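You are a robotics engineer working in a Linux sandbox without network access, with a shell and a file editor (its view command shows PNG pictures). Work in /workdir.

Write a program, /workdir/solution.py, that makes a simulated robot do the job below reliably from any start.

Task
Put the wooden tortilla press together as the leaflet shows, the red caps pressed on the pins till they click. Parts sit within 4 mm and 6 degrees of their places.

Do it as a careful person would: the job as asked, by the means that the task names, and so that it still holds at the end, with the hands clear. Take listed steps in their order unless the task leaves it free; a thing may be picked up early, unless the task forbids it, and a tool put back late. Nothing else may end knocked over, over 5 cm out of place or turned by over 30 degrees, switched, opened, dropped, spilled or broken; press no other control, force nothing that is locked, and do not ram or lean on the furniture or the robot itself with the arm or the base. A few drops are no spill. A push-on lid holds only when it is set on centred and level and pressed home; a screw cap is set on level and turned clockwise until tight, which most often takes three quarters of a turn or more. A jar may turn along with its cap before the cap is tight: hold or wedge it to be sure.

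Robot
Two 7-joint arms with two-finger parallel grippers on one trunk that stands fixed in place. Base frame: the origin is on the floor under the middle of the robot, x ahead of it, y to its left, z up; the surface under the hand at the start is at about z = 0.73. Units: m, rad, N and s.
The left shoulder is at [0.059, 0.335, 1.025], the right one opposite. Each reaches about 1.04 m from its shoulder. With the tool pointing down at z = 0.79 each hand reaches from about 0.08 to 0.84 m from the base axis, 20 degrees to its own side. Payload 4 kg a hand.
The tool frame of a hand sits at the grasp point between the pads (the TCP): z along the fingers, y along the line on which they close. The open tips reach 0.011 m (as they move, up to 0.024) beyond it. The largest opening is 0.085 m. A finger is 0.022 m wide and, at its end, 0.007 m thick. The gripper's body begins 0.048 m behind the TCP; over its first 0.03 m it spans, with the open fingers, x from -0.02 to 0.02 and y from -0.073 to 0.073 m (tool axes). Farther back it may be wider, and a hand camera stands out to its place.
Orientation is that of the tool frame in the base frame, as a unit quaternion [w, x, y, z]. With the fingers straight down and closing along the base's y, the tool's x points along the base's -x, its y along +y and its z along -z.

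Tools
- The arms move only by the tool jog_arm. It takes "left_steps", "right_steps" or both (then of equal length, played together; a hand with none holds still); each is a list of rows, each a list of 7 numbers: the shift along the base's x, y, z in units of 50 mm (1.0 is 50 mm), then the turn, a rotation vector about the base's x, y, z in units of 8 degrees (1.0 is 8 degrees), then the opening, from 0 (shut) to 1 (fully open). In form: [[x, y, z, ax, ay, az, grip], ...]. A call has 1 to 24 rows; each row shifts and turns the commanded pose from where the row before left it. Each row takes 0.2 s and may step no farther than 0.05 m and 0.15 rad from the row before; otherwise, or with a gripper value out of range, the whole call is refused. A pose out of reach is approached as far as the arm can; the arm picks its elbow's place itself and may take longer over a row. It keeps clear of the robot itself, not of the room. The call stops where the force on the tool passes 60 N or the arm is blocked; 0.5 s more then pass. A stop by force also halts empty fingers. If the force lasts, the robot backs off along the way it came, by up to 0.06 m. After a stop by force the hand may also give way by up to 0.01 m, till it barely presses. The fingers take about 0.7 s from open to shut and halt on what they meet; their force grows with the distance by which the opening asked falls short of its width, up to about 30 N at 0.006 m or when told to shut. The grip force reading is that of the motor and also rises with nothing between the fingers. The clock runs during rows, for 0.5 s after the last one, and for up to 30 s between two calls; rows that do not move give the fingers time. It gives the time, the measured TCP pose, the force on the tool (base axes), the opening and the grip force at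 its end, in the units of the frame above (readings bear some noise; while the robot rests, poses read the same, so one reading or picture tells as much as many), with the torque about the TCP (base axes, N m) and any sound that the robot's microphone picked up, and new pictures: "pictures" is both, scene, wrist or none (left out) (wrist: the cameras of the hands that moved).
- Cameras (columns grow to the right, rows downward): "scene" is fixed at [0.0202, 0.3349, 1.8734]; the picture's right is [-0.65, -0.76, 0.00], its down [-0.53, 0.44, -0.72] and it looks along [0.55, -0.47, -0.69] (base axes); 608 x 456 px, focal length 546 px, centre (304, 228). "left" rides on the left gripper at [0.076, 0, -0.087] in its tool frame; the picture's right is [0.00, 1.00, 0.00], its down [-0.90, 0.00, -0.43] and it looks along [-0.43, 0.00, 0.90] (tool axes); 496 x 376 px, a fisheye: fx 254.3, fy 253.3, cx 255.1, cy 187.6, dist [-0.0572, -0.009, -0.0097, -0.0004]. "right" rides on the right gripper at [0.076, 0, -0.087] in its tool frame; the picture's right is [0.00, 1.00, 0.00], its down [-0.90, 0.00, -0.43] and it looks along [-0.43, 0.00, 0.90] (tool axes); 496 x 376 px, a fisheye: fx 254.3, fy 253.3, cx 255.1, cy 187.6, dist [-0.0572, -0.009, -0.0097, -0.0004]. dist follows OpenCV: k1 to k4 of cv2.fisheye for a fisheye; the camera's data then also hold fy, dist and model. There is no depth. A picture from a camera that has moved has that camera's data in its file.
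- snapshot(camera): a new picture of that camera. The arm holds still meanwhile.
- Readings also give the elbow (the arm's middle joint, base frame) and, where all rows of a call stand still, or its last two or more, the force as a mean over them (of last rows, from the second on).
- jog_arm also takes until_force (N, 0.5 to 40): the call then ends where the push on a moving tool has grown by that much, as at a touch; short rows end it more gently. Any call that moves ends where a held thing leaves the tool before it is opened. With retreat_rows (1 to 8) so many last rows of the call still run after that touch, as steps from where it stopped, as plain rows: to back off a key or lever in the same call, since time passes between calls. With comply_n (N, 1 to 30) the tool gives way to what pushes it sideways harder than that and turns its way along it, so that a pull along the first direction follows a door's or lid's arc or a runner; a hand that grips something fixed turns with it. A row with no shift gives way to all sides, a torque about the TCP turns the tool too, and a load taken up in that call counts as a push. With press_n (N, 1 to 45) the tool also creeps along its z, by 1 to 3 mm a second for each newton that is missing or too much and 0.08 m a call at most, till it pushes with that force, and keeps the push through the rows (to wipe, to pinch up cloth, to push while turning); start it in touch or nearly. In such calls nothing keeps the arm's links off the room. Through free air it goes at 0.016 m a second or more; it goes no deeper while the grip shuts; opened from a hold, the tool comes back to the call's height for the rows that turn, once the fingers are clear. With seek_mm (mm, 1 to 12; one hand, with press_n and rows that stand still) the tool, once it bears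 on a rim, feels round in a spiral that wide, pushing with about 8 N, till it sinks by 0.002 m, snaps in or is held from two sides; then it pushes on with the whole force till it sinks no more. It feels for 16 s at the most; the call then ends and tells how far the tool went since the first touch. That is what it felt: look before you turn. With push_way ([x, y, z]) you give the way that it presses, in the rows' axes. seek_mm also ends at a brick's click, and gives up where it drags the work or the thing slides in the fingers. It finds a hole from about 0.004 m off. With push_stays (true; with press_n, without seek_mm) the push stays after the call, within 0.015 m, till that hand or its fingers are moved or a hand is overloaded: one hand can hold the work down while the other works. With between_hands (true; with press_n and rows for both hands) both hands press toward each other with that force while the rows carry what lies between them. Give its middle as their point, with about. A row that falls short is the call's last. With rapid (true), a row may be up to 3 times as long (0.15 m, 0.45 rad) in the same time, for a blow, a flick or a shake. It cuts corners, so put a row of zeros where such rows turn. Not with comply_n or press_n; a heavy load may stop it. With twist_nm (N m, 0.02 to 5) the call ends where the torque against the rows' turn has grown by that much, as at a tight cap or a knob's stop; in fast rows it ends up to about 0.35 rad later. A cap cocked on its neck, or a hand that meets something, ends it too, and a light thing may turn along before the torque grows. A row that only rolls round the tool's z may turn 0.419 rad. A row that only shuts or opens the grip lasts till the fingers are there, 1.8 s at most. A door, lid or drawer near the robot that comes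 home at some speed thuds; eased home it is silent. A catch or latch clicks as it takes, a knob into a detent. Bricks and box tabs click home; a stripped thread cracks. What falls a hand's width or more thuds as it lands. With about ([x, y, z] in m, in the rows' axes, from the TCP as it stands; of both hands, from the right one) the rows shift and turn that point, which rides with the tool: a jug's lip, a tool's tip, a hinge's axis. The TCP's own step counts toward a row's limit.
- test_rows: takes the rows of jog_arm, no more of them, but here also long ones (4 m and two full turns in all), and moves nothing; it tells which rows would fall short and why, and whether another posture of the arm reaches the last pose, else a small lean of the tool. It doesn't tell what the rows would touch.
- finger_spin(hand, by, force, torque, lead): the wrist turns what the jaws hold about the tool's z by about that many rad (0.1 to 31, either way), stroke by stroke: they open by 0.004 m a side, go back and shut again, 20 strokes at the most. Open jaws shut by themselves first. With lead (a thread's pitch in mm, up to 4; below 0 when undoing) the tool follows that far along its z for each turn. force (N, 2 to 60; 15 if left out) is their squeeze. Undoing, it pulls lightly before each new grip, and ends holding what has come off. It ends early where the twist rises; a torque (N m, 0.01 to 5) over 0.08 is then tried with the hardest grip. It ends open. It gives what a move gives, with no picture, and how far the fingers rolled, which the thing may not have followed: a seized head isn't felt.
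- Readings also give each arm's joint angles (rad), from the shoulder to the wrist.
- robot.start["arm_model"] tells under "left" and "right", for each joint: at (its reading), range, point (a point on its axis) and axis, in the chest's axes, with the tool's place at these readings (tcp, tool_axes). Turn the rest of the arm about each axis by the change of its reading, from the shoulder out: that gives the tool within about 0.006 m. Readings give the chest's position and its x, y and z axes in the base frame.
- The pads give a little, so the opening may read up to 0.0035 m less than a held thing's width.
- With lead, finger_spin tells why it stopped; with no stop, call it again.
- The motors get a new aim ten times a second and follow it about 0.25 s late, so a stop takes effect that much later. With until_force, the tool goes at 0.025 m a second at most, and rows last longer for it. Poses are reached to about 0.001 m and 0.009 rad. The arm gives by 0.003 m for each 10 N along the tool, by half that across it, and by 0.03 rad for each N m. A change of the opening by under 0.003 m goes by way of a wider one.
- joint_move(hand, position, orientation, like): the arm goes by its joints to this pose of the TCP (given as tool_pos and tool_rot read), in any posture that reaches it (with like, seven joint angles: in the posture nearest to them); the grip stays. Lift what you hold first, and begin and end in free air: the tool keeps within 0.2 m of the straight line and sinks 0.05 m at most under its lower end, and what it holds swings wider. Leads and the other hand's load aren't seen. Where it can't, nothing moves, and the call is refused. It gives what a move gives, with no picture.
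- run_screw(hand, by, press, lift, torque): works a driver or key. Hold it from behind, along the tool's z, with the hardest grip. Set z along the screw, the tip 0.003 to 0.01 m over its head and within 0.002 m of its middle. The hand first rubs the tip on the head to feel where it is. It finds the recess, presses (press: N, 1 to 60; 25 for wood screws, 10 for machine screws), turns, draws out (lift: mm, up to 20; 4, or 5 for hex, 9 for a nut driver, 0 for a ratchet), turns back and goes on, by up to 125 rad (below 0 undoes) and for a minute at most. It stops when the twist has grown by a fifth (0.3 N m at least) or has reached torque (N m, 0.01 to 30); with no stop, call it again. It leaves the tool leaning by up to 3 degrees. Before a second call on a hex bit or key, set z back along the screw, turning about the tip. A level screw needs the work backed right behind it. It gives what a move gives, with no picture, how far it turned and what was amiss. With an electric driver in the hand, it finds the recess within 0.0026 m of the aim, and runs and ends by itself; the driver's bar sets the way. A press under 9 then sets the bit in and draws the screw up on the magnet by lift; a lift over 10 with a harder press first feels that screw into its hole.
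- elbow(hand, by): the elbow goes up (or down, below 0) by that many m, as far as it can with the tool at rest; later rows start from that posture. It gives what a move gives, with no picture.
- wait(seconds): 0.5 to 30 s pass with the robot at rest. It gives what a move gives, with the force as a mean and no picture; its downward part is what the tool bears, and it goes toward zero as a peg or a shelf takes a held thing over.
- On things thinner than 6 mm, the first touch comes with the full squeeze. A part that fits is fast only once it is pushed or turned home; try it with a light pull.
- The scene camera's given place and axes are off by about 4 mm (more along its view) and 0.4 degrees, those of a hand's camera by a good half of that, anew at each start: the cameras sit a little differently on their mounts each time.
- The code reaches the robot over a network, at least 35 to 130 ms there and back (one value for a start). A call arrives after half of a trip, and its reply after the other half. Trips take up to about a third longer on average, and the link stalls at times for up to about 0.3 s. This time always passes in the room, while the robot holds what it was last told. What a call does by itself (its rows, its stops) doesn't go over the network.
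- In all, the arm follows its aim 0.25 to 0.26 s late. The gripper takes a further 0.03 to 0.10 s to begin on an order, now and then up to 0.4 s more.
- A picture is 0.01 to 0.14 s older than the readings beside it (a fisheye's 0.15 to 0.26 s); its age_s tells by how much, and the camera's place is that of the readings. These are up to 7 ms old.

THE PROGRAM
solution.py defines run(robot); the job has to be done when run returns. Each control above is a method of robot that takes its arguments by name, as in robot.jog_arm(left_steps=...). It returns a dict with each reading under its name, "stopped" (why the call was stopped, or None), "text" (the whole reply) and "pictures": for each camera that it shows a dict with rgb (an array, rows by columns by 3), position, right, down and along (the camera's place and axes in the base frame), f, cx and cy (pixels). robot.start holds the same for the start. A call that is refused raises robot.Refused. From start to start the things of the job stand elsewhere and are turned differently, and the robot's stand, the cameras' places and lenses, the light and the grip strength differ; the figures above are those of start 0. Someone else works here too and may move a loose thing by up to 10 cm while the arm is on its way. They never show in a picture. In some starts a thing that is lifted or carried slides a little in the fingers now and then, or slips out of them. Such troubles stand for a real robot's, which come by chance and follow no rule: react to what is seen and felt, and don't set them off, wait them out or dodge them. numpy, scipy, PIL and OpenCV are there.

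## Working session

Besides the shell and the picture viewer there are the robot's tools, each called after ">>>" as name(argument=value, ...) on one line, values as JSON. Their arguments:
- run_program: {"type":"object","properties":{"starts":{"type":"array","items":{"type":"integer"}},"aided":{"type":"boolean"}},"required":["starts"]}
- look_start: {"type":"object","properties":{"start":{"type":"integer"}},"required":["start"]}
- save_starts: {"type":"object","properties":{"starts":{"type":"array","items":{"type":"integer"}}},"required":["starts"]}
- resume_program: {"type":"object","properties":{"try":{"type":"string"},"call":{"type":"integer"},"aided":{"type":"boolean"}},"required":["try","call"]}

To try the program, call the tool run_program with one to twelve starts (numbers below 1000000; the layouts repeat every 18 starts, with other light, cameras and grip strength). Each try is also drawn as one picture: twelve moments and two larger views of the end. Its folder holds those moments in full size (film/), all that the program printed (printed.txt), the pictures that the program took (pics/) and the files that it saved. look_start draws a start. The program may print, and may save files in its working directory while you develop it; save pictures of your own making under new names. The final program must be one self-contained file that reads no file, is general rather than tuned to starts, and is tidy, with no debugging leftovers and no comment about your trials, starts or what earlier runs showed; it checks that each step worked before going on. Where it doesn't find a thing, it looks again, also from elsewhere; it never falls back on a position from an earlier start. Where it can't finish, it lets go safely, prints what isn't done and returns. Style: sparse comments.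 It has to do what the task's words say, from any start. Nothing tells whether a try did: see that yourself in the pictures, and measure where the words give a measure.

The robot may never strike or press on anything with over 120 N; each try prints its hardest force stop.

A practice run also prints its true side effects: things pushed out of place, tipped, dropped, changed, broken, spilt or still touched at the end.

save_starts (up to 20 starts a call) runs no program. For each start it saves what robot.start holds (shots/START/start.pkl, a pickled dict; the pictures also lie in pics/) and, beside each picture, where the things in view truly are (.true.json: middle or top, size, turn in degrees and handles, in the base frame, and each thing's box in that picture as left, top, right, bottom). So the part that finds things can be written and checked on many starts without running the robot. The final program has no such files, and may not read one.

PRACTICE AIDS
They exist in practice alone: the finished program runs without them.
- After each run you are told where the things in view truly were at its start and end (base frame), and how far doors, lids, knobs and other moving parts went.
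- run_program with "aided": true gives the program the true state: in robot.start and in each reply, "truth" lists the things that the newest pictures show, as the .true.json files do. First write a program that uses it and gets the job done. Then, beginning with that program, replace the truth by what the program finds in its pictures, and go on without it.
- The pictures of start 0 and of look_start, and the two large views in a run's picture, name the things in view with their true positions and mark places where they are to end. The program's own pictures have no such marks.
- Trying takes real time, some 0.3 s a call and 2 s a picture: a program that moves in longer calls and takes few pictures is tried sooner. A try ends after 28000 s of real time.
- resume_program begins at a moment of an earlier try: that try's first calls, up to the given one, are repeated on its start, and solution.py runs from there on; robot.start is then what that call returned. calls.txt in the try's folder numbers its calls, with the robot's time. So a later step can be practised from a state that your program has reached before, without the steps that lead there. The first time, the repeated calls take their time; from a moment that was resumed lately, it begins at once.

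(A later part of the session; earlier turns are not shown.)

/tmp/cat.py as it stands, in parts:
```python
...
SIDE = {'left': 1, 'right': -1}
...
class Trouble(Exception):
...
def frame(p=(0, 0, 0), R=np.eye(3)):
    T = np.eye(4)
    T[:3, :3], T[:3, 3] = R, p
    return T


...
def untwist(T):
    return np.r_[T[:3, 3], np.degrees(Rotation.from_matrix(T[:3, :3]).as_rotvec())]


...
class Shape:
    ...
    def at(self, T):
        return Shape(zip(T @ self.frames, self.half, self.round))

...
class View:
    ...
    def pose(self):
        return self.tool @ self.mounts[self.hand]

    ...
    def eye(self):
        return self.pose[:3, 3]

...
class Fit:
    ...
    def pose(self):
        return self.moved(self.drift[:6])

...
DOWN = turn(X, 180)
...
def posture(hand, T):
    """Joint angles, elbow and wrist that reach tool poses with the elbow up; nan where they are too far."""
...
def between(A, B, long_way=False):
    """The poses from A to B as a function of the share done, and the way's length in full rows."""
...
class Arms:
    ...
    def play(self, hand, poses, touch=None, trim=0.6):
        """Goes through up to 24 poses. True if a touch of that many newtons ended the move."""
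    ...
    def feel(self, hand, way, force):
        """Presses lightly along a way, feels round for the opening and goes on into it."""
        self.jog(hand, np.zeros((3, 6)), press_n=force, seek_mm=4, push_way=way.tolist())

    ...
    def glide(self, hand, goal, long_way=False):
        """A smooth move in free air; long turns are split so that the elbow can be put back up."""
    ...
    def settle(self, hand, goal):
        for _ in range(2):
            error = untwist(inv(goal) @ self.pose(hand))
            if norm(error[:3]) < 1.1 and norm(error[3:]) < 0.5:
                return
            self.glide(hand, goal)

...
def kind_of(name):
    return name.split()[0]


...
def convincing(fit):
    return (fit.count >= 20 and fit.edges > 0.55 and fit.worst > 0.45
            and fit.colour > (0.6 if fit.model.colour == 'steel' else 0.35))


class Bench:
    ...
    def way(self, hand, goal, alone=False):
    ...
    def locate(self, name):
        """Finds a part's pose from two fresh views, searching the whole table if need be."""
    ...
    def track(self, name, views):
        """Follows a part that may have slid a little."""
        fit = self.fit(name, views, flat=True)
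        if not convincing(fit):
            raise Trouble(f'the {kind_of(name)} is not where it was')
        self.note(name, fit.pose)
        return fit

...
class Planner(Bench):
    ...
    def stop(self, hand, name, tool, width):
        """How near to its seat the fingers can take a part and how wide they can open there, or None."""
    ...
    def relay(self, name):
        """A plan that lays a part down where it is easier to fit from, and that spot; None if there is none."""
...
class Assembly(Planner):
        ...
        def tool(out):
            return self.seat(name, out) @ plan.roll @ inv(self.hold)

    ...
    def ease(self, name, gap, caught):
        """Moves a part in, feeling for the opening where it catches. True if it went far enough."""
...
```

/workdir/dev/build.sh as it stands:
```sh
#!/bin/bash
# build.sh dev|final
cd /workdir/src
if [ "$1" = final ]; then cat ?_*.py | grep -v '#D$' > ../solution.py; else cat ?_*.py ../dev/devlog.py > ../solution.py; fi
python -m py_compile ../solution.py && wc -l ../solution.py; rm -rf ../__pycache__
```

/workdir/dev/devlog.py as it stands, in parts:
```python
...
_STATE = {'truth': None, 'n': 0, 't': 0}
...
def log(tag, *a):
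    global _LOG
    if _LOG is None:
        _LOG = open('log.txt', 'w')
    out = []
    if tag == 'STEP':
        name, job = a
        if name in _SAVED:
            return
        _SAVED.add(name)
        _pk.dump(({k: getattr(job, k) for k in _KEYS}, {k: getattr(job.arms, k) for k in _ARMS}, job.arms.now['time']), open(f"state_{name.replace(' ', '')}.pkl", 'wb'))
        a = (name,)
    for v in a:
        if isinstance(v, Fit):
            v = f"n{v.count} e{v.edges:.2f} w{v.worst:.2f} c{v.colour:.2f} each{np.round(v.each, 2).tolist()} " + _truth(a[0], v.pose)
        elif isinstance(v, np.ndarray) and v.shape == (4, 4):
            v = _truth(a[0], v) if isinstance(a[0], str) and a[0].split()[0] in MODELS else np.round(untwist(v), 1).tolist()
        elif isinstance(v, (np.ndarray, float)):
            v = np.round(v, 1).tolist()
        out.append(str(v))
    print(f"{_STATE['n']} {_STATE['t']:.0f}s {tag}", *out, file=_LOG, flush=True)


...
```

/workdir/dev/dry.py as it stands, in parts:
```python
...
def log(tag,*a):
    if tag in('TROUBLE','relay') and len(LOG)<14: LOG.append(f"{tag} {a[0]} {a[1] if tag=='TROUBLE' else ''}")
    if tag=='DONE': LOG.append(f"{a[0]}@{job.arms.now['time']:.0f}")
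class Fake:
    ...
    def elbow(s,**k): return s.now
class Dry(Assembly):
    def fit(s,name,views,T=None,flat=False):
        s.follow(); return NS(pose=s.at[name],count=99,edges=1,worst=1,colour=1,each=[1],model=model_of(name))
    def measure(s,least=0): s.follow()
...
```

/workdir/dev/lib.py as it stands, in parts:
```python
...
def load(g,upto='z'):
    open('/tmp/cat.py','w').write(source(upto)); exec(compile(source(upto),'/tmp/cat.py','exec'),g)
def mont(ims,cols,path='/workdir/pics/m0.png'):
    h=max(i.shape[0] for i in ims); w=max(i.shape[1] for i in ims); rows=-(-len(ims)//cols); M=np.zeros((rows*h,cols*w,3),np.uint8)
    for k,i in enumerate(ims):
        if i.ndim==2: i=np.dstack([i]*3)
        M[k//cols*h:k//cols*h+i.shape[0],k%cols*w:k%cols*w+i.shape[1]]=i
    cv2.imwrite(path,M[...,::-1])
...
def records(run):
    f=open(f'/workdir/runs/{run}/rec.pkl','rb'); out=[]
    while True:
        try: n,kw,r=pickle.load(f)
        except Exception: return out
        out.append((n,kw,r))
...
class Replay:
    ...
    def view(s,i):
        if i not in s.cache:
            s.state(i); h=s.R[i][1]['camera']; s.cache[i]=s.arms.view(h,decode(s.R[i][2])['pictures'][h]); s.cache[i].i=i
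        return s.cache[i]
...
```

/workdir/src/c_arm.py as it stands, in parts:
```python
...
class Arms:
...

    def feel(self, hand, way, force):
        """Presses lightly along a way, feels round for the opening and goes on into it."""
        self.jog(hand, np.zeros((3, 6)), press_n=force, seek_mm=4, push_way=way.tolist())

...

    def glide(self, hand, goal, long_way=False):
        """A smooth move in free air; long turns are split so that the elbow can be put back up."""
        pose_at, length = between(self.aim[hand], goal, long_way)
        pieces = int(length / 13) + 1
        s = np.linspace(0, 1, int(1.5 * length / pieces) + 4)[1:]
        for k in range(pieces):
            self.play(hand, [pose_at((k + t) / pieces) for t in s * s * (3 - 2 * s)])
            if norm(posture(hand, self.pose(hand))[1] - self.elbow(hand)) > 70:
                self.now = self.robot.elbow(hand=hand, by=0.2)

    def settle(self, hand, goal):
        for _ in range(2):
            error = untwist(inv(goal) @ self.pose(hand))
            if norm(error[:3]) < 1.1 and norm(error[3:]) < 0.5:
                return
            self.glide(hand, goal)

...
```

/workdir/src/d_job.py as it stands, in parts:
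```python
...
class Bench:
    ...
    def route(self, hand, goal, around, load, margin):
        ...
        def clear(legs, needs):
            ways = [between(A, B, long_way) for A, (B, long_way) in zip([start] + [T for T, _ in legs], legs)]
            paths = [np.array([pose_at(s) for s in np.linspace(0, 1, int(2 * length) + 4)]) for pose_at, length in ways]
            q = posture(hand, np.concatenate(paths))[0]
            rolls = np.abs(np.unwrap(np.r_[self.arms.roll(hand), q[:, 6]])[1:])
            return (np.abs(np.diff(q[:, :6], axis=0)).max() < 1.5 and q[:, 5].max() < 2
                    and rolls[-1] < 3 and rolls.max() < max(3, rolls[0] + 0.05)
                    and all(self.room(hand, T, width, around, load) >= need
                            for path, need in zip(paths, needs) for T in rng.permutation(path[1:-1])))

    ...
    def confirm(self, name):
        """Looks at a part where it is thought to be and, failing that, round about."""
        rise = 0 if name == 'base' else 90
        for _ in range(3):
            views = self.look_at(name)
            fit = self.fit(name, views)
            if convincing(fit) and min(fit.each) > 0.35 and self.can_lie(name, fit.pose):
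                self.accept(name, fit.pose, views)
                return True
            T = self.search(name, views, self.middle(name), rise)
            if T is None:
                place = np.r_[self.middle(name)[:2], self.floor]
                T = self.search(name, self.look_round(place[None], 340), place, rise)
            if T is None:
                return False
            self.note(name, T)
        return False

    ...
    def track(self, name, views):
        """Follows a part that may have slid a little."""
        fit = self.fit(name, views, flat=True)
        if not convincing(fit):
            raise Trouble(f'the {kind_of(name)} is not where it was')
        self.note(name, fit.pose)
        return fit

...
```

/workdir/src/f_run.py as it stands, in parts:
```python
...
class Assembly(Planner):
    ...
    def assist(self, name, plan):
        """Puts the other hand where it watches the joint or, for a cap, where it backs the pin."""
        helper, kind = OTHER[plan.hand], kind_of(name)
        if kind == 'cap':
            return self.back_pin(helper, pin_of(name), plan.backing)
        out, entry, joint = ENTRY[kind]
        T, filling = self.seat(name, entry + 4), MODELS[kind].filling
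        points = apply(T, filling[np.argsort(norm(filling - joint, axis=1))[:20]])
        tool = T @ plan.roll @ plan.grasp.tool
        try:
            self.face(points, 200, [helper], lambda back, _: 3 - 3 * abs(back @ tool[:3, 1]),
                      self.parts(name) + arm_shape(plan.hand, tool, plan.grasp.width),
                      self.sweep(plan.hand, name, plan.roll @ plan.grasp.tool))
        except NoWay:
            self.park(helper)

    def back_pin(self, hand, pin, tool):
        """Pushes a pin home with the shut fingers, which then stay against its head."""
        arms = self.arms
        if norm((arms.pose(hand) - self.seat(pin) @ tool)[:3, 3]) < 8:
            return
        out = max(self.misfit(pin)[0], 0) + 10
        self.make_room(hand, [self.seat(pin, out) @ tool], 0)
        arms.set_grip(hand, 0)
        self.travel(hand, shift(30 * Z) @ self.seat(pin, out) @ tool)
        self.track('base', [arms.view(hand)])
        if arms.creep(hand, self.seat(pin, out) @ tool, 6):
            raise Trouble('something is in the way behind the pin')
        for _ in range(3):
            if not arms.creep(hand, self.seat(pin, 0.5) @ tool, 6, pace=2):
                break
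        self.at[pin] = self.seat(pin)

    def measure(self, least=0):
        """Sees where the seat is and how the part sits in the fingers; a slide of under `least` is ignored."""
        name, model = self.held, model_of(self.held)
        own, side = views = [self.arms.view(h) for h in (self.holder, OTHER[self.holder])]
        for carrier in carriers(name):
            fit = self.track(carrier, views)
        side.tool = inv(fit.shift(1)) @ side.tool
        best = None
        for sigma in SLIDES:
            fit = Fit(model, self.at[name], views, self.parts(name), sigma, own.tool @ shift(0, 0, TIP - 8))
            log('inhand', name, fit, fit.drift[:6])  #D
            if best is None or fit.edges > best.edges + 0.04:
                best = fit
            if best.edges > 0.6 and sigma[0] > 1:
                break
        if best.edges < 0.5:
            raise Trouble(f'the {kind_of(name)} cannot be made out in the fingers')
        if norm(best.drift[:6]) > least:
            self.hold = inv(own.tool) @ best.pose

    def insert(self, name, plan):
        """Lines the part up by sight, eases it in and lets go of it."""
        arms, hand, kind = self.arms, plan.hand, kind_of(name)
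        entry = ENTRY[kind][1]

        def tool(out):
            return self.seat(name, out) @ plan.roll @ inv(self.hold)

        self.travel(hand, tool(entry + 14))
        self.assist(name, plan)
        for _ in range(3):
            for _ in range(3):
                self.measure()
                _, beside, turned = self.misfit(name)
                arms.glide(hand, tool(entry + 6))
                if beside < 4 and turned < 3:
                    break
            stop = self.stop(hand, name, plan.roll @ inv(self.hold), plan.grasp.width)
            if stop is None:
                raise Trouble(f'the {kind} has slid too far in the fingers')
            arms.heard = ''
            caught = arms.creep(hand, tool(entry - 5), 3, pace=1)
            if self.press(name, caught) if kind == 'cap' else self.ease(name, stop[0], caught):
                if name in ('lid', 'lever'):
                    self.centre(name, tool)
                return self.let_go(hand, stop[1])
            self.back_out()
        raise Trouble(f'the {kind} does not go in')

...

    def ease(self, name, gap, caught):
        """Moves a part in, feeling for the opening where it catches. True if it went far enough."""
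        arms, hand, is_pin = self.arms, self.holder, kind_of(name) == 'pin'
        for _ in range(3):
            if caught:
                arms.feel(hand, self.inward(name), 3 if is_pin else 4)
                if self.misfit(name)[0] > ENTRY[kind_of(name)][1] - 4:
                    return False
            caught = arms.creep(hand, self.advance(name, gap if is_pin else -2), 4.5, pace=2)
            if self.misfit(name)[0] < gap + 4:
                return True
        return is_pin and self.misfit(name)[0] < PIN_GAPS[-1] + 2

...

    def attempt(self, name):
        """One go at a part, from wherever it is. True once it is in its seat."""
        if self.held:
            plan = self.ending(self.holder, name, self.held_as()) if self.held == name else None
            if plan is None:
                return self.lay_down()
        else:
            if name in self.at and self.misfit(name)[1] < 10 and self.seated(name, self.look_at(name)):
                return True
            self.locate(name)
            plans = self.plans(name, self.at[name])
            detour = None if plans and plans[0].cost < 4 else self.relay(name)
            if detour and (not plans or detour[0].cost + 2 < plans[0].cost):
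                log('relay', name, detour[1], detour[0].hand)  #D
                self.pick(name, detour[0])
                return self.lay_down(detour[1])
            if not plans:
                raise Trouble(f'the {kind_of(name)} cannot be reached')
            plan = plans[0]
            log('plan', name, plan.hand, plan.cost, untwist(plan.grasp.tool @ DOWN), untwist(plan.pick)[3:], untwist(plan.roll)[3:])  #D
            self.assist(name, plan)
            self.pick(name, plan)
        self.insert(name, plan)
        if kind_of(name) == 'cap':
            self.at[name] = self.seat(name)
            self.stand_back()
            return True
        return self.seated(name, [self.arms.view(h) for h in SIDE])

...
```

```bash
cd /workdir; cat > dev/q2.py <<'E'
exec(open('/workdir/dev/lib.py').read()); load(globals(),'f')
def P(r,h):
    w,x,y,z=r[h+'_tool_rot']; return frame(1e3*np.array(r[h+'_tool_pos']),Rotation.from_quat([x,y,z,w]).as_matrix())
for run in sys.argv[1:]:
  R=records(run); last=R[0][2]; mx={'left':0,'right':0}
  for i,(n,kw,r) in enumerate(R):
    if 'left_tool_pos' not in r or n=='snapshot': continue
    for h in SIDE:
        e=1e3*np.array(r[h+'_elbow']); mx[h]=max(mx[h],e[1]*SIDE[h])
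        if h+'_steps' in kw:
            A,B=P(last,h),P(r,h); f,L=between(A,B); q=posture(h,np.array([f(s) for s in np.linspace(0,1,20)]))[0]
            d=(e-posture(h,B)[1])[1]*SIDE[h]; d0=(1e3*np.array(last[h+'_elbow'])-posture(h,A)[1])[1]*SIDE[h]
            if abs(d-d0)>60: print(run[4:],i,h,f'y {e[1]:.0f} dev {d0:.0f}->{d:.0f} len {L:.0f} q5min {q[:,5].min():.2f} q3max {q[:,3].max():.2f} dq {(q[-1]-q[0]).round(1).tolist()}')
    last=r
  print(run,mx)
E
python dev/q2.py 015_start4 015_start7 015_start14 015_start0 | cut -c1-150
```

```text
start4 32 left y 343 dev 28->-46 len 9 q5min 1.17 q3max 1.93 dq [0.1, 0.9, -0.0, -0.8, 0.0, -0.1, 0.1]
start4 95 left y 361 dev 53->-67 len 8 q5min 1.31 q3max 1.92 dq [0.2, 1.0, -0.0, -1.0, -0.6, 0.2, -0.2]
start4 154 left y 420 dev -38->48 len 11 q5min 0.54 q3max 1.56 dq [0.5, -0.1, 0.0, 0.4, -1.3, -0.3, 0.3]
start4 247 left y 373 dev -15->60 len 6 q5min 0.88 q3max 1.99 dq [-0.2, 0.6, -0.0, 0.0, -0.4, -0.5, 0.1]
start4 275 left y 313 dev 53->-12 len 6 q5min 0.91 q3max 1.97 dq [0.2, -0.6, 0.0, 0.0, 0.4, 0.5, -0.0]
start4 276 right y -409 dev -39->86 len 10 q5min 1.02 q3max 1.96 dq [-0.9, -0.8, 0.0, 0.5, -0.0, 0.3, -0.9]
015_start4 {'left': np.float64(439.7), 'right': np.float64(409.1)}
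start7 23 left y 305 dev 35->-42 len 9 q5min 1.19 q3max 1.93 dq [-0.0, 1.0, -0.0, -1.0, 0.0, -0.0, -0.0]
start7 62 left y 376 dev -35->52 len 12 q5min 0.99 q3max 1.93 dq [0.6, -1.2, 0.0, 1.1, -0.1, 0.2, 0.6]
start7 68 right y -359 dev -27->35 len 13 q5min 0.62 q3max 1.98 dq [-1.0, -1.0, -0.0, 0.5, 1.3, 0.7, -1.5]
start7 70 left y 240 dev 53->-27 len 8 q5min 0.70 q3max 1.94 dq [-0.5, 0.6, 0.0, -0.2, -0.3, -0.7, 0.6]
start7 127 right y -118 dev 24->-79 len 11 q5min 0.29 q3max 1.50 dq [0.1, -0.0, -0.0, -0.3, -1.9, 0.4, 0.8]
start7 144 left y 389 dev -56->65 len 10 q5min 0.99 q3max 1.93 dq [0.4, -0.8, -0.0, 0.7, 0.1, 0.4, 0.4]
start7 151 left y 239 dev 65->-71 len 7 q5min 0.89 q3max 1.93 dq [-0.2, 0.6, -0.0, -0.3, -0.2, -0.5, -0.3]
start7 162 left y 432 dev -3->133 len 8 q5min 0.41 q3max 1.53 dq [0.2, 0.0, -0.0, 0.3, -1.3, 0.0, 0.5]
start7 165 left y 245 dev 43->-28 len 7 q5min 0.48 q3max 1.53 dq [-0.1, 0.0, 0.0, -0.3, 1.0, 0.1, -0.3]
start7 169 left y 344 dev -23->45 len 7 q5min 0.48 q3max 1.52 dq [0.1, -0.0, 0.0, 0.3, -1.0, -0.1, 0.3]
start7 176 left y 212 dev 45->-48 len 4 q5min 0.48 q3max 1.52 dq [-0.1, 0.2, 0.0, -0.7, 1.4, 0.3, -1.3]
start7 185 left y 342 dev -44->40 len 8 q5min 0.42 q3max 1.48 dq [0.2, 0.0, 0.0, 0.3, -1.2, 0.0, 0.5]
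start7 187 left y 216 dev 40->-34 len 10 q5min 0.43 q3max 1.48 dq [-0.2, -0.0, -0.0, -0.2, 1.2, -0.0, -0.2]
start7 191 left y 403 dev -18->102 len 8 q5min 0.40 q3max 1.52 dq [0.2, 0.0, 0.0, 0.3, -1.3, 0.0, 0.5]
start7 199 left y 210 dev 48->-49 len 4 q5min 0.49 q3max 1.52 dq [-0.1, 0.2, -0.0, -0.8, 1.4, 0.4, -1.3]
start7 208 left y 344 dev -43->42 len 8 q5min 0.42 q3max 1.48 dq [0.2, 0.0, -0.0, 0.3, -1.3, 0.0, 0.5]
start7 216 left y 224 dev 42->-37 len 7 q5min 0.49 q3max 1.48 dq [-0.1, 0.2, 0.0, -0.7, 1.3, 0.4, -0.7]
start7 225 left y 374 dev -31->71 len 8 q5min 0.42 q3max 1.48 dq [0.2, 0.0, 0.0, 0.3, -1.2, 0.0, 0.5]
start7 233 left y 226 dev 48->-36 len 7 q5min 0.50 q3max 1.48 dq [-0.1, 0.2, 0.0, -0.7, 1.3, 0.4, -0.8]
start7 243 left y 381 dev -33->79 len 8 q5min 0.42 q3max 1.49 dq [0.2, 0.0, 0.0, 0.3, -1.3, 0.0, 0.5]
start7 246 left y 224 dev 59->-28 len 10 q5min 0.42 q3max 1.48 dq [-0.2, -0.0, 0.0, -0.3, 1.2, -0.0, -0.2]
start7 250 left y 414 dev -14->114 len 8 q5min 0.40 q3max 1.53 dq [0.2, 0.0, 0.0, 0.3, -1.3, 0.0, 0.5]
start7 259 left y 214 dev 37->-47 len 4 q5min 0.48 q3max 1.52 dq [-0.1, 0.2, 0.0, -0.8, 1.4, 0.4, -1.3]
start7 268 left y 329 dev -47->26 len 8 q5min 0.42 q3max 1.47 dq [0.2, 0.0, -0.0, 0.3, -1.2, 0.0, 0.5]
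015_start7 {'left': np.float64(461.4), 'right': np.float64(439.8)}
start14 1 left y 375 dev 174->110 len 5 q5min 0.76 q3max 1.83 dq [-0.5, 0.1, 0.0, 0.3, 0.2, -0.7, -1.2]
start14 24 left y 334 dev 27->-48 len 7 q5min 1.10 q3max 1.93 dq [0.1, 0.8, -0.0, -0.5, 0.0, -0.3, 0.1]
start14 56 right y -363 dev -22->39 len 10 q5min 1.19 q3max 1.93 dq [-0.5, -1.0, -0.0, 0.9, 0.0, 0.0, -0.5]
start14 62 left y 438 dev 7->123 len 13 q5min 0.54 q3max 1.42 dq [0.7, 0.2, 0.0, -0.4, -1.5, 1.2, 1.5]
start14 99 right y -391 dev -33->67 len 11 q5min 0.83 q3max 1.98 dq [-0.7, -0.9, 0.0, 0.4, -0.4, 0.5, -0.3]
start14 115 right y -138 dev 67->-37 len 10 q5min 0.84 q3max 1.97 dq [0.7, 0.9, -0.0, -0.3, 0.4, -0.5, 0.3]
start14 133 right y -393 dev -39->69 len 10 q5min 0.87 q3max 1.97 dq [-0.7, -0.8, -0.0, 0.4, -0.3, 0.5, -0.3]
start14 138 right y -298 dev 64->-3 len 7 q5min 0.81 q3max 2.05 dq [0.9, 0.3, -0.0, 0.1, -0.3, -0.6, 0.3]
start14 165 left y 360 dev -64->37 len 7 q5min 0.64 q3max 2.16 dq [0.6, -0.8, 0.0, -0.2, -1.2, 0.7, 1.7]
start14 168 left y 254 dev 36->-50 len 8 q5min 0.80 q3max 1.95 dq [-0.2, 0.9, -0.0, -0.3, 0.0, -0.6, -0.6]
start14 190 right y -581 dev 1->267 len 10 q5min 0.74 q3max 2.40 dq [-1.5, -1.1, -0.0, -0.1, 1.5, 0.6, -2.8]
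start14 192 right y -378 dev 125->53 len 3 q5min 1.37 q3max 2.11 dq [-0.0, 0.3, -0.0, -0.2, -0.0, -0.2, -0.0]
start14 196 right y -234 dev 55->-25 len 12 q5min 1.02 q3max 1.93 dq [0.3, 1.0, 0.0, -0.6, 1.1, -0.3, -0.9]
start14 197 right y -379 dev -25->55 len 12 q5min 1.02 q3max 1.93 dq [-0.3, -1.0, -0.0, 0.6, -1.1, 0.3, 0.3]
start14 199 left y 209 dev 5->80 len 11 q5min 0.62 q3max 1.92 dq [0.4, 0.5, 0.0, -0.9, -1.0, 0.5, 2.3]
start14 212 right y -230 dev 55->-30 len 12 q5min 1.03 q3max 1.92 dq [0.3, 1.0, 0.0, -0.6, 1.1, -0.3, -0.3]
start14 242 right y -10 dev -20->-111 len 8 q5min 0.16 q3max 1.88 dq [0.5, 0.1, -0.0, -0.0, -1.8, 0.5, 1.3]
start14 244 right y -368 dev -20->44 len 11 q5min 0.61 q3max 2.07 dq [-1.1, -0.8, 0.0, 0.1, 1.4, 0.6, -2.3]
start14 257 right y -298 dev 44->-46 len 10 q5min 1.27 q3max 1.93 dq [-0.0, 0.5, 0.0, -0.3, 0.5, -0.1, 0.9]
start14 273 left y 373 dev -18->49 len 12 q5min 0.83 q3max 1.93 dq [0.5, -1.0, 0.0, 0.5, 0.8, 0.5, -0.1]
start14 285 right y -375 dev -32->52 len 7 q5min 1.03 q3max 1.93 dq [-0.4, -0.5, -0.0, 0.3, -0.1, 0.3, -0.3]
start14 287 left y 288 dev 51->-15 len 11 q5min 1.10 q3max 1.94 dq [-0.5, 0.3, -0.0, -0.1, -0.0, -0.3, 0.8]
start14 300 right y -248 dev 48->-33 len 7 q5min 1.01 q3max 1.93 dq [0.4, 0.5, -0.0, -0.3, 0.1, -0.4, 0.3]
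start14 318 left y 375 dev -58->50 len 9 q5min 1.14 q3max 1.92 dq [0.3, -1.0, -0.0, 0.9, 0.0, 0.1, 0.4]
start14 319 right y -375 dev -26->51 len 13 q5min 0.98 q3max 1.93 dq [-0.6, -1.1, -0.0, 1.0, -0.2, 0.3, -0.3]
015_start14 {'left': np.float64(500.4), 'right': np.float64(581.3000000000001)}
start0 3 right y -220 dev 132->-105 len 9 q5min 1.34 q3max 1.93 dq [-0.3, -0.5, 0.0, 0.5, 0.0, -0.0, 0.8]
start0 14 right y -290 dev -76->97 len 10 q5min 0.96 q3max 1.93 dq [0.7, 0.8, 0.0, -0.6, -0.2, -0.4, 0.3]
start0 26 left y 268 dev 31->-30 len 10 q5min 0.77 q3max 1.92 dq [-0.2, 0.8, -0.0, -0.5, 0.1, -0.6, -0.2]
start0 63 right y -214 dev 26->-38 len 11 q5min 1.05 q3max 1.22 dq [0.4, -0.4, 0.0, 0.5, -1.2, -0.4, 0.2]
start0 92 left y 426 dev -13->103 len 12 q5min 0.02 q3max 2.36 dq [0.5, 0.0, -0.0, 0.1, -2.8, 0.1, 1.7]
start0 94 left y 484 dev 84->150 len 6 q5min 0.32 q3max 2.36 dq [0.2, 0.0, -0.0, -0.0, 0.1, 0.2, -0.6]
start0 95 right y -275 dev -47->14 len 9 q5min 0.86 q3max 1.24 dq [-0.2, -0.1, -0.0, -0.3, 1.1, 0.5, -0.2]
start0 109 left y 476 dev 16->149 len 6 q5min 0.44 q3max 1.94 dq [0.4, -0.2, -0.0, 0.7, -1.4, -0.4, 1.3]
start0 110 left y 264 dev 149->37 len 10 q5min 0.52 q3max 1.94 dq [-0.3, 0.3, 0.0, -1.1, 1.2, 0.8, -0.7]
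start0 123 left y 475 dev 32->145 len 9 q5min 0.45 q3max 1.93 dq [0.5, -0.2, -0.0, 0.7, -1.4, -0.4, 0.8]
start0 124 left y 275 dev 145->47 len 10 q5min 0.52 q3max 1.93 dq [-0.3, 0.3, -0.0, -1.1, 1.2, 0.8, -0.7]
start0 135 right y -448 dev -6->65 len 11 q5min 0.63 q3max 1.42 dq [-0.4, -0.1, 0.0, 0.5, 1.2, -0.4, -0.1]
start0 137 left y 476 dev 41->147 len 9 q5min 0.45 q3max 1.93 dq [0.5, -0.2, 0.0, 0.7, -1.4, -0.4, 0.8]
start0 138 left y 273 dev 147->46 len 10 q5min 0.52 q3max 1.93 dq [-0.3, 0.3, 0.0, -1.1, 1.2, 0.8, -0.7]
start0 146 right y -259 dev 66->6 len 9 q5min 1.09 q3max 1.14 dq [0.2, 0.1, 0.0, -0.2, -1.0, -0.1, 0.0]
start0 148 right y -462 dev 6->79 len 11 q5min 0.63 q3max 1.42 dq [-0.4, -0.1, 0.0, 0.5, 1.2, -0.4, -0.1]
start0 151 left y 476 dev 37->148 len 9 q5min 0.44 q3max 1.93 dq [0.5, -0.2, -0.0, 0.7, -1.4, -0.4, 0.8]
start0 152 left y 249 dev 148->33 len 9 q5min 0.45 q3max 1.93 dq [-0.5, 0.1, 0.0, -0.6, 1.4, 0.4, -0.8]
start0 162 right y -406 dev -39->22 len 11 q5min 0.63 q3max 1.43 dq [-0.4, -0.1, 0.0, 0.5, 1.2, -0.4, -0.2]
start0 164 left y 478 dev 34->149 len 9 q5min 0.44 q3max 1.93 dq [0.5, -0.2, 0.0, 0.7, -1.4, -0.4, 0.8]
start0 165 left y 266 dev 149->39 len 10 q5min 0.51 q3max 1.93 dq [-0.3, 0.3, 0.0, -1.1, 1.2, 0.8, -0.7]
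start0 174 left y 316 dev 65->-8 len 11 q5min 1.12 q3max 1.93 dq [0.2, -1.0, -0.0, 0.8, 0.7, 0.2, -0.1]
015_start0 {'left': np.float64(483.70000000000005), 'right': np.float64(462.0)}
```

```bash
cd /workdir; for s in 0 4 14 7; do echo == $s; grep -B3 -E "not where it was" runs/015_start$s/log.txt | cut -c1-170 | head -12; done; python - <<'E'
exec(open('/workdir/dev/lib.py').read())
print([[round(t['centre'][1]*1e3) for c in ('scene',) for t in json.load(open(f'/workdir/shots/{s}/pics/000_{c}.true.json'))['things'] if 'board' in t['name']] for s in range(18)])
E
```

```text
== 0
72 201s located pin 1 (804.9,-287.8,762.0) yaw -90.2 pitch -0.0 roll -0.0 ERR(-0.1,-0.8,0.0)
72 201s plan pin 1 right 0.9 [-4.0, 0.0, 16.0, -0.0, 0.0, 0.0] [10.0, 0.0, 0.0] [25.0, 0.0, 0.0]
78 223s fit pin 1 n183 e0.53 w0.50 c0.94 each[0.54] (805.5,-287.6,762.0) yaw -88.5 pitch -0.0 roll -0.0 ERR(0.5,-0.6,0.0) True
78 223s TROUBLE pin 1 the pin is not where it was
== 4
36 131s located lid (626.7,457.9,765.4) yaw -167.1 pitch -0.1 roll -0.1 ERR(-0.3,-0.1,0.4) -0.1 tilt 0
36 131s plan lid left 1.1 [9.0, -0.0, 45.5, -0.0, -0.0, 180.0] [0.0, 0.0, 0.0] [0.0, 0.0, 0.0]
41 143s fit lid n244 e0.26 w0.21 c0.30 each[0.26] (624.5,459.2,765.4) yaw -166.2 pitch -0.1 roll -0.1 ERR(-20.5,83.2,0.4) 0.8 tilt 0 True
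41 143s TROUBLE lid the lid is not where it was
== 14
136 341s located saddle (479.5,297.0,752.4) yaw -42.7 pitch 0.2 roll 0.1 ERR(-0.5,-1.0,0.4) -0.7 tilt 0
136 341s plan saddle left 0.1 [-3.0, -0.0, 18.5, -15.7, -0.0, 179.3] [0.0, 0.0, 180.0] [0.0, 0.0, 0.0]
142 357s fit saddle n232 e0.46 w0.13 c0.78 each[0.46] (484.6,307.4,752.4) yaw -40.9 pitch 0.2 roll 0.1 ERR(-47.4,11.4,0.4) -2.9 tilt 0 True
142 357s TROUBLE saddle the saddle is not where it was
== 7
132 376s plan cap 1 right 1.0 [19.7, 0.0, 21.9, -0.0, 10.0, 0.0] [0.0, 0.0, 0.0] [25.0, 0.0, 0.0]
132 376s misfit pin 1 [-17.8, 1.2, -3.3] [0.1, 0.8, 0.4]
139 394s fit base n123 e0.47 w0.44 c0.90 each[0.48] (712.9,28.6,796.3) yaw -2.2 pitch -0.1 roll -0.0 ERR(-0.1,0.6,-0.7) -0.2 tilt 0 True
139 394s TROUBLE cap 1 the base is not where it was
--
149 416s plan cap 1 right 1.0 [19.7, 0.0, 21.9, -0.0, 10.0, 0.0] [0.0, 0.0, 0.0] [25.0, 0.0, 0.0]
149 416s misfit pin 1 [-17.8, 1.2, -3.3] [0.1, 0.8, 0.4]
154 426s fit base n122 e0.50 w0.48 c0.90 each[0.51] (713.3,27.6,796.5) yaw -2.6 pitch -0.2 roll -0.0 ERR(0.3,-0.4,-0.5) -0.6 tilt 0 True
154 426s TROUBLE cap 1 the base is not where it was
--
174 473s plan cap 1 right 0.9 [19.7, 0.0, 21.9, -0.0, 10.0, 0.0] [0.0, 0.0, 0.0] [25.0, 0.0, 0.0]
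174 473s misfit pin 1 [-15.7, 1.3, -3.7] [-0.2, -0.2, 0.9]
[[-25], [49], [128], [105], [106], [73], [24], [], [-32], [-50], [178], [168], [64], [49], [159], [127], [22], [75]]
```

```bash
cd /workdir; awk '$1>=64 && $1<=126' runs/015_start7/log.txt | grep -v "fit base" | cut -c1-165 | head -70
```

```text
64 183s fit pin 1 n343 e0.65 w0.62 c0.95 each[0.59, 0.72] (797.6,-232.0,762.0) yaw -90.3 pitch -1.0 roll 0.0 ERR(0.6,0.0,-0.0) False
64 183s fit pin 1 n344 e0.64 w0.60 c0.93 each[0.58, 0.7] (797.7,-232.1,761.4) yaw -90.6 pitch -0.0 roll -0.0 ERR(0.7,-0.1,-0.6) True
64 183s located pin 1 (797.7,-232.1,761.4) yaw -90.6 pitch -0.0 roll -0.0 ERR(0.7,-0.1,-0.6)
64 183s plan pin 1 left 2.8 [-11.0, 0.0, 18.3, -0.0, -30.0, -0.0] [30.0, 0.0, 0.0] [20.0, 0.0, 0.0]
73 210s fit pin 1 n149 e0.73 w0.61 c0.94 each[0.75] (797.4,-232.7,761.4) yaw -90.5 pitch -0.0 roll -0.0 ERR(0.4,-0.7,-0.6) True
79 219s gripped left 22 [0.8, 0.6, 0.0]
86 236s inhand pin 1 n250 e0.65 w0.59 c0.61 each[0.7, 0.6] (829.7,123.8,784.7) yaw -90.0 pitch -1.6 roll 20.3 ERR(0.7,-0.2,-3.3) [-0.6, 0.1, 1.1, -0.0, -1.5, 0.0]
86 236s inhand pin 1 n252 e0.69 w0.71 c0.61 each[0.75, 0.61] (830.7,124.0,782.1) yaw -90.2 pitch -1.2 roll 20.3 ERR(1.7,0.0,-5.9) [-2.2, 0.0, 3.5, -0.0, -1.1, 0.1]
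86 236s misfit pin 1 [-89.9, 3.0, -3.9] [0.2, 1.6, 0.4]
89 238s inhand pin 1 n252 e0.62 w0.52 c0.81 each[0.6, 0.66] (827.7,117.3,784.5) yaw -89.7 pitch -2.3 roll 20.0 ERR(1.7,0.3,-5.5) [-0.8, 0.1, 0.8, -0.0, -2.4, 0.1]
89 238s inhand pin 1 n254 e0.72 w0.60 c0.92 each[0.65, 0.83] (828.9,117.7,781.3) yaw -90.2 pitch -0.5 roll 20.0 ERR(2.9,0.7,-8.7) [-3.6, 0.0, 4.2, 0.0, -0.6, -0.1]
89 238s misfit pin 1 [-84.1, 2.3, -6.3] [-0.1, 0.5, 0.3]
92 241s inhand pin 1 n253 e0.56 w0.54 c0.55 each[0.63, 0.47] (826.6,117.3,786.5) yaw -90.5 pitch -0.2 roll 20.0 ERR(2.6,1.3,-8.5) [-0.4, 0.0, 0.3, -0.0, -0.2, -0.0]
92 241s inhand pin 1 n253 e0.56 w0.59 c0.54 each[0.63, 0.47] (827.0,117.5,785.4) yaw -90.4 pitch -0.7 roll 20.0 ERR(3.0,1.5,-9.6) [-1.0, 0.0, 1.0, -0.0, -0.7, 0.0]
92 241s inhand pin 1 n254 e0.56 w0.57 c0.55 each[0.63, 0.48] (827.1,117.5,785.2) yaw -90.4 pitch -0.4 roll 20.0 ERR(3.1,1.5,-9.8) [-1.2, -0.0, 1.3, -0.0, -0.4, 0.0]
92 241s misfit pin 1 [-83.4, -0.6, -0.9] [-0.1, 0.2, -0.1]
94 246s ! jog_arm stopped in row 9 (left hand): the force on the tool changed by as much as was asked; the c []
95 263s misfit pin 1 [-75.7, 0.5, -0.9] [0.7, -0.1, 0.2]
95 263s misfit pin 1 [-75.7, 0.5, -0.9] [0.7, -0.1, 0.2]
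95 263s misfit pin 1 [-75.7, 0.5, -0.9] [0.7, -0.1, 0.2]
98 264s inhand pin 1 n256 e0.64 w0.61 c0.56 each[0.68, 0.58] (826.5,120.0,784.4) yaw -90.3 pitch 0.4 roll 19.9 ERR(2.5,0.0,-9.6) [0.1, -0.0, 0.1, -0.0, 0.2, 0.0]
98 264s inhand pin 1 n257 e0.67 w0.63 c0.56 each[0.69, 0.64] (826.9,120.3,783.5) yaw -89.4 pitch -1.9 roll 19.9 ERR(2.9,0.3,-10.5) [0.4, -0.0, 0.0, 0.0, -2.3, -0.0]
98 264s misfit pin 1 [-86.9, -1.0, -2.5] [-0.2, -0.5, 0.4]
100 269s ! jog_arm stopped in row 11 (left hand): the force on the tool changed by as much as was asked; the  []
101 286s misfit pin 1 [-74.6, 0.0, -0.8] [-0.1, 0.1, 0.2]
101 286s misfit pin 1 [-74.6, 0.0, -0.8] [-0.1, 0.1, 0.2]
101 286s misfit pin 1 [-74.6, 0.0, -0.8] [-0.1, 0.1, 0.2]
104 288s inhand pin 1 n256 e0.63 w0.61 c0.56 each[0.72, 0.5] (826.0,120.7,786.4) yaw -90.8 pitch 0.1 roll 19.5 ERR(3.0,0.7,-9.6) [-0.0, 0.0, 0.1, -0.0, 0.1, 0.0]
104 288s inhand pin 1 n258 e0.61 w0.58 c0.56 each[0.7, 0.5] (826.1,120.8,786.1) yaw -90.6 pitch -0.2 roll 19.5 ERR(3.1,0.8,-9.9) [-0.2, -0.0, 0.2, -0.0, -0.3, 0.0]
104 288s misfit pin 1 [-89.0, -2.4, -0.7] [-0.6, -0.2, 0.4]
106 293s ! jog_arm stopped in row 11 (left hand): the force on the tool changed by as much as was asked; the  []
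107 310s misfit pin 1 [-73.9, 2.8, 0.4] [0.3, -0.0, 0.1]
107 310s misfit pin 1 [-73.9, 2.8, 0.4] [0.3, -0.0, 0.1]
107 310s misfit pin 1 [-73.9, 2.8, 0.4] [0.3, -0.0, 0.1]
108 312s TROUBLE pin 1 the pin does not go in
108 312s misfit pin 1 [-87.2, 2.3, 0.3] [0.3, -0.2, -0.0]
113 325s located base (713.2,28.5,796.3) yaw -1.8 pitch -0.1 roll -0.0 ERR(0.2,0.5,-0.7) -0.8 tilt 0
118 336s inhand pin 1 n300 e0.62 w0.59 c0.50 each[0.75, 0.49] (831.5,118.2,787.8) yaw -92.2 pitch 0.9 roll 19.9 ERR(2.5,0.2,-7.2) [0.3, -0.1, -0.7, -0.1, 1.4, 0.1]
118 336s inhand pin 1 n288 e0.60 w0.52 c0.54 each[0.72, 0.5] (830.8,118.8,789.7) yaw -90.9 pitch -3.0 roll 19.9 ERR(1.8,0.8,-5.3) [2.6, -0.1, -4.1, -0.1, -2.7, 0.1]
118 336s misfit pin 1 [-89.0, 0.8, 2.1] [-0.0, -0.9, -0.3]
120 341s ! jog_arm stopped in row 11 (left hand): the force on the tool changed by as much as was asked; the  []
121 356s misfit pin 1 [-12.9, 3.2, -6.2] [-0.4, 1.2, 0.3]
121 356s misfit pin 1 [-12.9, 3.2, -6.2] [-0.4, 1.2, 0.3]
122 357s misfit pin 1 [-17.1, 3.4, -6.1] [-0.4, 1.2, 0.3]
126 360s fit pin 1 n149 e0.60 w0.50 c0.80 each[0.45, 0.76] (830.0,46.1,783.8) yaw -91.8 pitch -0.8 roll 19.5 ERR(1.0,0.1,-3.2) False
126 360s misfit pin 1 [-17.8, 1.2, -3.3] [0.1, 0.8, 0.4]
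126 360s DONE pin 1 (830.0,46.1,783.8) yaw -91.8 pitch -0.8 roll -0.0 ERR(1.0,0.1,-3.2)
126 360s STEP cap 1
126 360s misfit cap 1 [241.3, -154.6, -27.6] [0.1, -145.2, -101.8]
```

```bash
cd /workdir; cat > dev/v1.py <<'E'
# v1.py RUN scale idx...: snapshots with the truth drawn
exec(open('/workdir/dev/lib.py').read()); load(globals(),'f')
Rp=Replay(globals(),sys.argv[1]); ims=[]; sc=float(sys.argv[2])
for i in map(int,sys.argv[3:]):
    v=Rp.view(i); im=cv2.resize(v.lens['rgb'],None,fx=sc,fy=sc,interpolation=cv2.INTER_CUBIC)
    cv2.putText(im,f'{i} {v.hand}',(5,15),0,.5,(255,255,0)); ims.append(im); print(i,v.hand,v.eye.round(),untwist(v.tool@DOWN).round())
mont(ims,2 if sc>1 else 3)
E
python dev/v1.py 015_start7 1.3 85 86 139 154
```

```text
85 left [785. 138. 909.] [824. 160. 802.  -8. -39. -93.]
86 right [527.  65. 932.] [ 631.  102.  931.   67.  -18. -137.]
139 left [807. 221. 895.] [826. 123. 834. -27.  -3.  84.]
154 left [807. 218. 895.] [825. 120. 835. -27.  -3.  84.]
```

View /workdir/pics/m0.png

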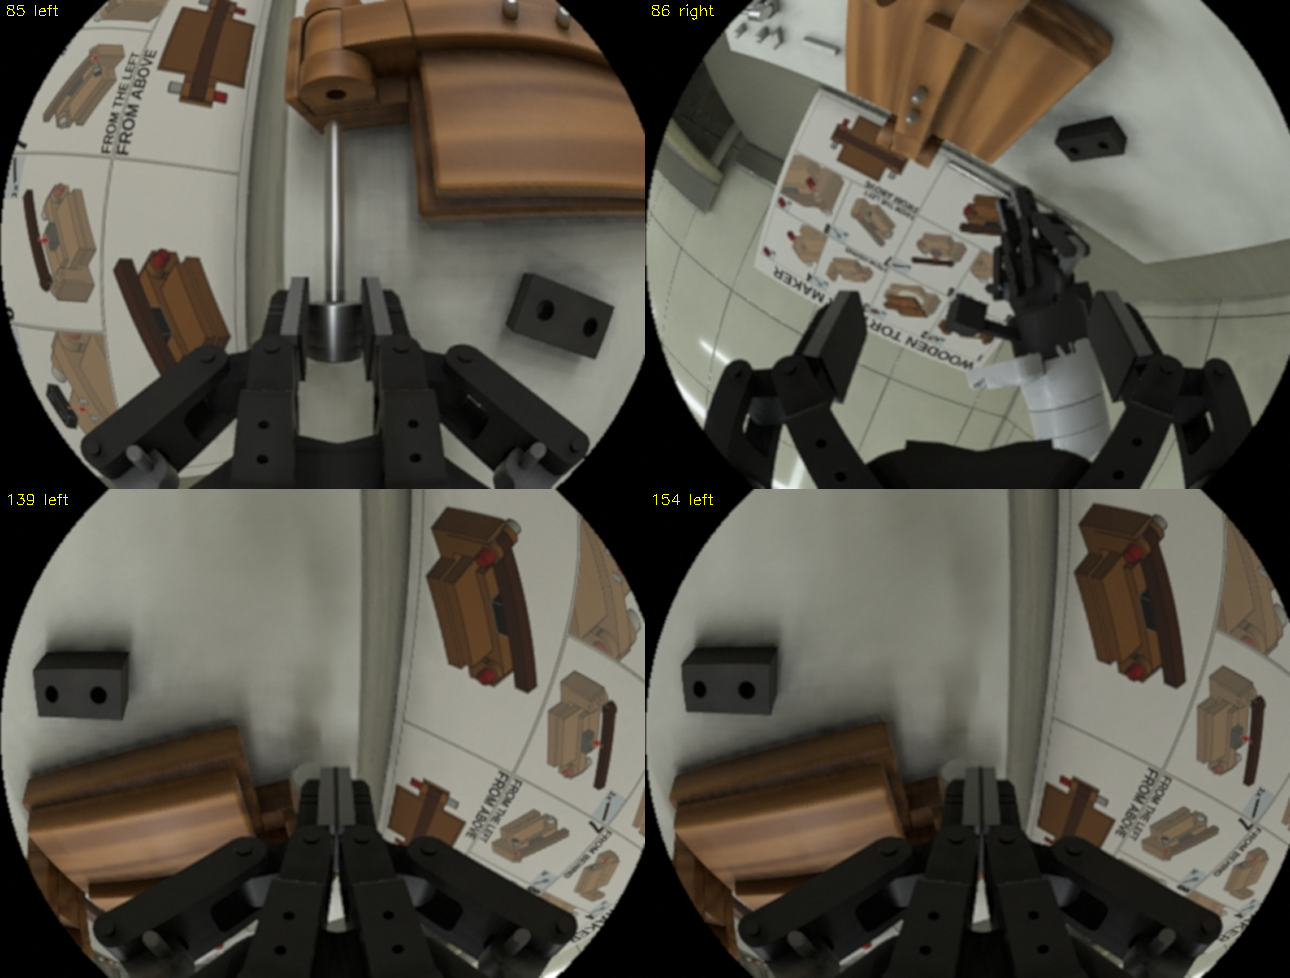

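```bash
cd /workdir; cat > dev/ed.py <<'E'
def sub(f,old,new,upto=None):
    import glob
    p=glob.glob(f'/workdir/src/{f}_*.py')[0] if len(f)==1 else f; s=open(p).read()
    assert s.count(old)==1,(f,old,s.count(old))
    i=s.index(old); j=s.index(upto,i+1) if upto else i+len(old)
    open(p,'w').write(s[:i]+new+s[j:])
E
python - <<'E'
exec(open('/workdir/dev/ed.py').read())
sub('c','    def glide(','''    def glide(self, hand, goal, long_way=False):
        """A smooth move in free air. The elbow drifts as the joints turn, so it is put back up on the way."""
        pose_at, length = between(self.aim[hand], goal, long_way)
        shares = np.linspace(0, 1, 41)
        q = np.unwrap(posture(hand, np.array([pose_at(s) for s in shares]))[0][:, [0, 4]], axis=0)
        effort = np.r_[0, np.cumsum(np.fmax(np.abs(np.diff(q, axis=0)).max(1) / 0.6, length / 13 / 40))]
        cuts = np.interp(np.linspace(0, effort[-1], int(effort[-1]) + 2), effort, shares)
        for a, b in zip(cuts, cuts[1:]):
            s = np.linspace(0, 1, int(1.5 * length * (b - a)) + 4)[1:]
            self.play(hand, [pose_at(a + (b - a) * t) for t in s * s * (3 - 2 * s)])
            if norm(posture(hand, self.pose(hand))[1] - self.elbow(hand)) > 55:
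                self.now = self.robot.elbow(hand=hand, by=0.2)

''','    def settle(')
sub('c','def feel(self, hand, way, force):','def feel(self, hand, way, force, width=4):')
sub('c','seek_mm=4','seek_mm=width')
sub('d',"and q[:, 5].max() < 2\n","and q[:, 5].max() < 2\n                    and q[:, 5].min() > min(0.25, q[0, 5] - 0.05)\n")
sub('d','''        if not convincing(fit):
            raise Trouble(f'the {kind_of(name)} is not where it was')''','''        log('TRACK', name, self, len(views))  #D
        if fit.edges < 0.42 or fit.worst < 0.34:
            raise Trouble(f'the {kind_of(name)} is not where it was')''')
sub('f',"        self.track('base', [arms.view(hand)])\n","")
sub('f',"        best = None\n","        best = None\n        log('MEASURE', name, self, side.tool)  #D\n")
sub('f','''        for _ in range(3):
            for _ in range(3):
                self.measure()''','''        for width in (4, 7, 10):
            for _ in range(3):
                self.measure()''')
sub('f',"self.ease(name, stop[0], caught)","self.ease(name, stop[0], caught, width)")
sub('f',"def ease(self, name, gap, caught):","def ease(self, name, gap, caught, width):")
sub('f',"3 if is_pin else 4)","3 if is_pin else 4, width)")
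sub('f',"""            self.locate(name)
            plans = self.plans(name, self.at[name])
""","""            plans = self.choose(name)
""")
sub('f',"    def attempt(",'''    def choose(self, name):
        """Finds a part and the plans for it; of two alike, it takes the other if that is much easier."""
        self.locate(name)
        plans, twin = self.plans(name, self.at[name]), name.replace('1', '2')
        cost = plans[0].cost if plans else np.inf
        if cost > 1.5 and twin != name and twin not in self.joined:
            with suppress(Trouble):
                self.locate(twin)
                self.at[name], self.at[twin] = self.at[twin], self.at[name]
                others = self.plans(name, self.at[name])
                if others and others[0].cost < cost:
                    return others
                self.at[name], self.at[twin] = self.at[twin], self.at[name]
        return plans

    def attempt(''')
sub('f',"lambda back, _: 3 - 3 * abs(back @ tool[:3, 1])","lambda back, _: 4 * max(0.75 - abs(back @ tool[:3, 1]), 0)")
sub('dev/devlog.py',"    if tag == 'STEP':","""    if tag in ('TRACK', 'MEASURE'):
        name, job, extra = a
        _pk.dump((tag, _STATE['n'], name, {k: getattr(job, k) for k in _KEYS + ('held', 'holder', 'hold')}, extra), open('fits.pkl', 'ab'))
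        return
    if tag == 'STEP':""")
E
cat > dev/sum.sh <<'E'
#!/bin/bash
# sum.sh RUNNO : one line a start
for d in /workdir/runs/$1_start*; do echo "${d##*_start}: $(grep -E "TROUBLE|DONE|relay| end |blocked|thud" $d/log.txt | sed -E 's/^([0-9]+) [0-9]+s DONE ([a-z]+) ?([12]?).*/\2\3@\1/; s/^([0-9]+) [0-9]+s TROUBLE ([a-z]+) ?([12]?) /[\1 /; s/^([0-9]+) [0-9]+s relay.*/relay@\1/; s/^[0-9]+ ([0-9]+s) end real ([0-9]+s).*/END \1/; s/ the / /g; s/is not where it was/moved/' | cut -c1-70 | sed -E 's/^(\[.*)/\1]/' | tr '\n' ' ')"; done
E
chmod +x dev/sum.sh; dev/sum.sh 015 | cut -c1-400
(OMP_NUM_THREADS=1 timeout 560 python dev/dry.py 0 7 8 9 > /tmp/d1.txt 2>&1 &  OMP_NUM_THREADS=1 timeout 560 python dev/dry.py 1 3 11 14 > /tmp/d2.txt 2>&1; wait); cat /tmp/d1.txt /tmp/d2.txt; dev/build.sh dev
```

```text
0: lid@62 [78 pin moved] 94 271s ! jog_arm stopped in row 12 (left hand): arm was blocked (uppe [94 left arm was held up: stopped in row 12 (left hand): arm was block] 109 308s ! jog_arm stopped in row 12 (left hand): arm was blocked (upp [109 left arm was held up: stopped in row 12 (left hand): arm was bloc] 123 343s ! jog_arm stopped in row 15 (left hand): arm was blocked (upp [123 left arm was 
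14: lid@51 pin1@87 cap1@130 [142 saddle moved] saddle@186 lever@228 pin2@268 cap2@317 END 785s 
4: [41 lid moved] lid@80 pin1@116 cap1@151 saddle@176 lever@206 pin2@238 cap2@274 END 677s 
7: lid@54 [108 pin does not go in] pin1@126 [139 base moved] [154 base moved] pin1@170 [177 base moved] pin1@193 [200 base moved] [217 base moved] [235 base moved] pin1@252 [260 base moved] END 686s 
0 cpu 34 calls 189 [1.26 2.41 1.64 2.92] survey@52 | lid@98 | pin 1@155 | cap 1@206 | saddle@263 | lever@314 | pin 2@381 | cap 2@450
7 cpu 42 calls 191 [1.31 2.05 1.64 2.78] survey@46 | lid@102 | pin 1@203 | cap 1@270 | saddle@320 | lever@384 | pin 2@446 | cap 2@499
8 cpu 33 calls 191 [1.26 2.24 1.58 2.84] survey@46 | relay lid  | lid@138 | pin 1@190 | cap 1@238 | saddle@285 | lever@343 | pin 2@412 | cap 2@477
9 cpu 20 calls 189 [1.29 2.16 1.59 2.96] survey@64 | lid@114 | pin 1@170 | cap 1@224 | saddle@275 | lever@328 | pin 2@392 | cap 2@460
1 cpu 43 calls 201 [1.19 2.32 1.82 2.88] survey@46 | lid@112 | pin 1@178 | cap 1@255 | saddle@324 | lever@405 | pin 2@466 | cap 2@533
3 cpu 40 calls 185 [1.26 2.02 1.58 2.89] survey@46 | lid@98 | pin 1@167 | cap 1@231 | saddle@288 | lever@363 | pin 2@438 | cap 2@489
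11 cpu 31 calls 203 [1.26 1.99 1.63 3.  ] survey@44 | lid@95 | pin 1@169 | cap 1@244 | saddle@295 | lever@349 | pin 2@439 | cap 2@511
14 cpu 29 calls 224 [1.18 2.4  2.   3.07] survey@52 | lid@97 | pin 1@168 | cap 1@256 | saddle@300 | lever@380 | pin 2@469 | cap 2@570
1712 ../solution.py
```

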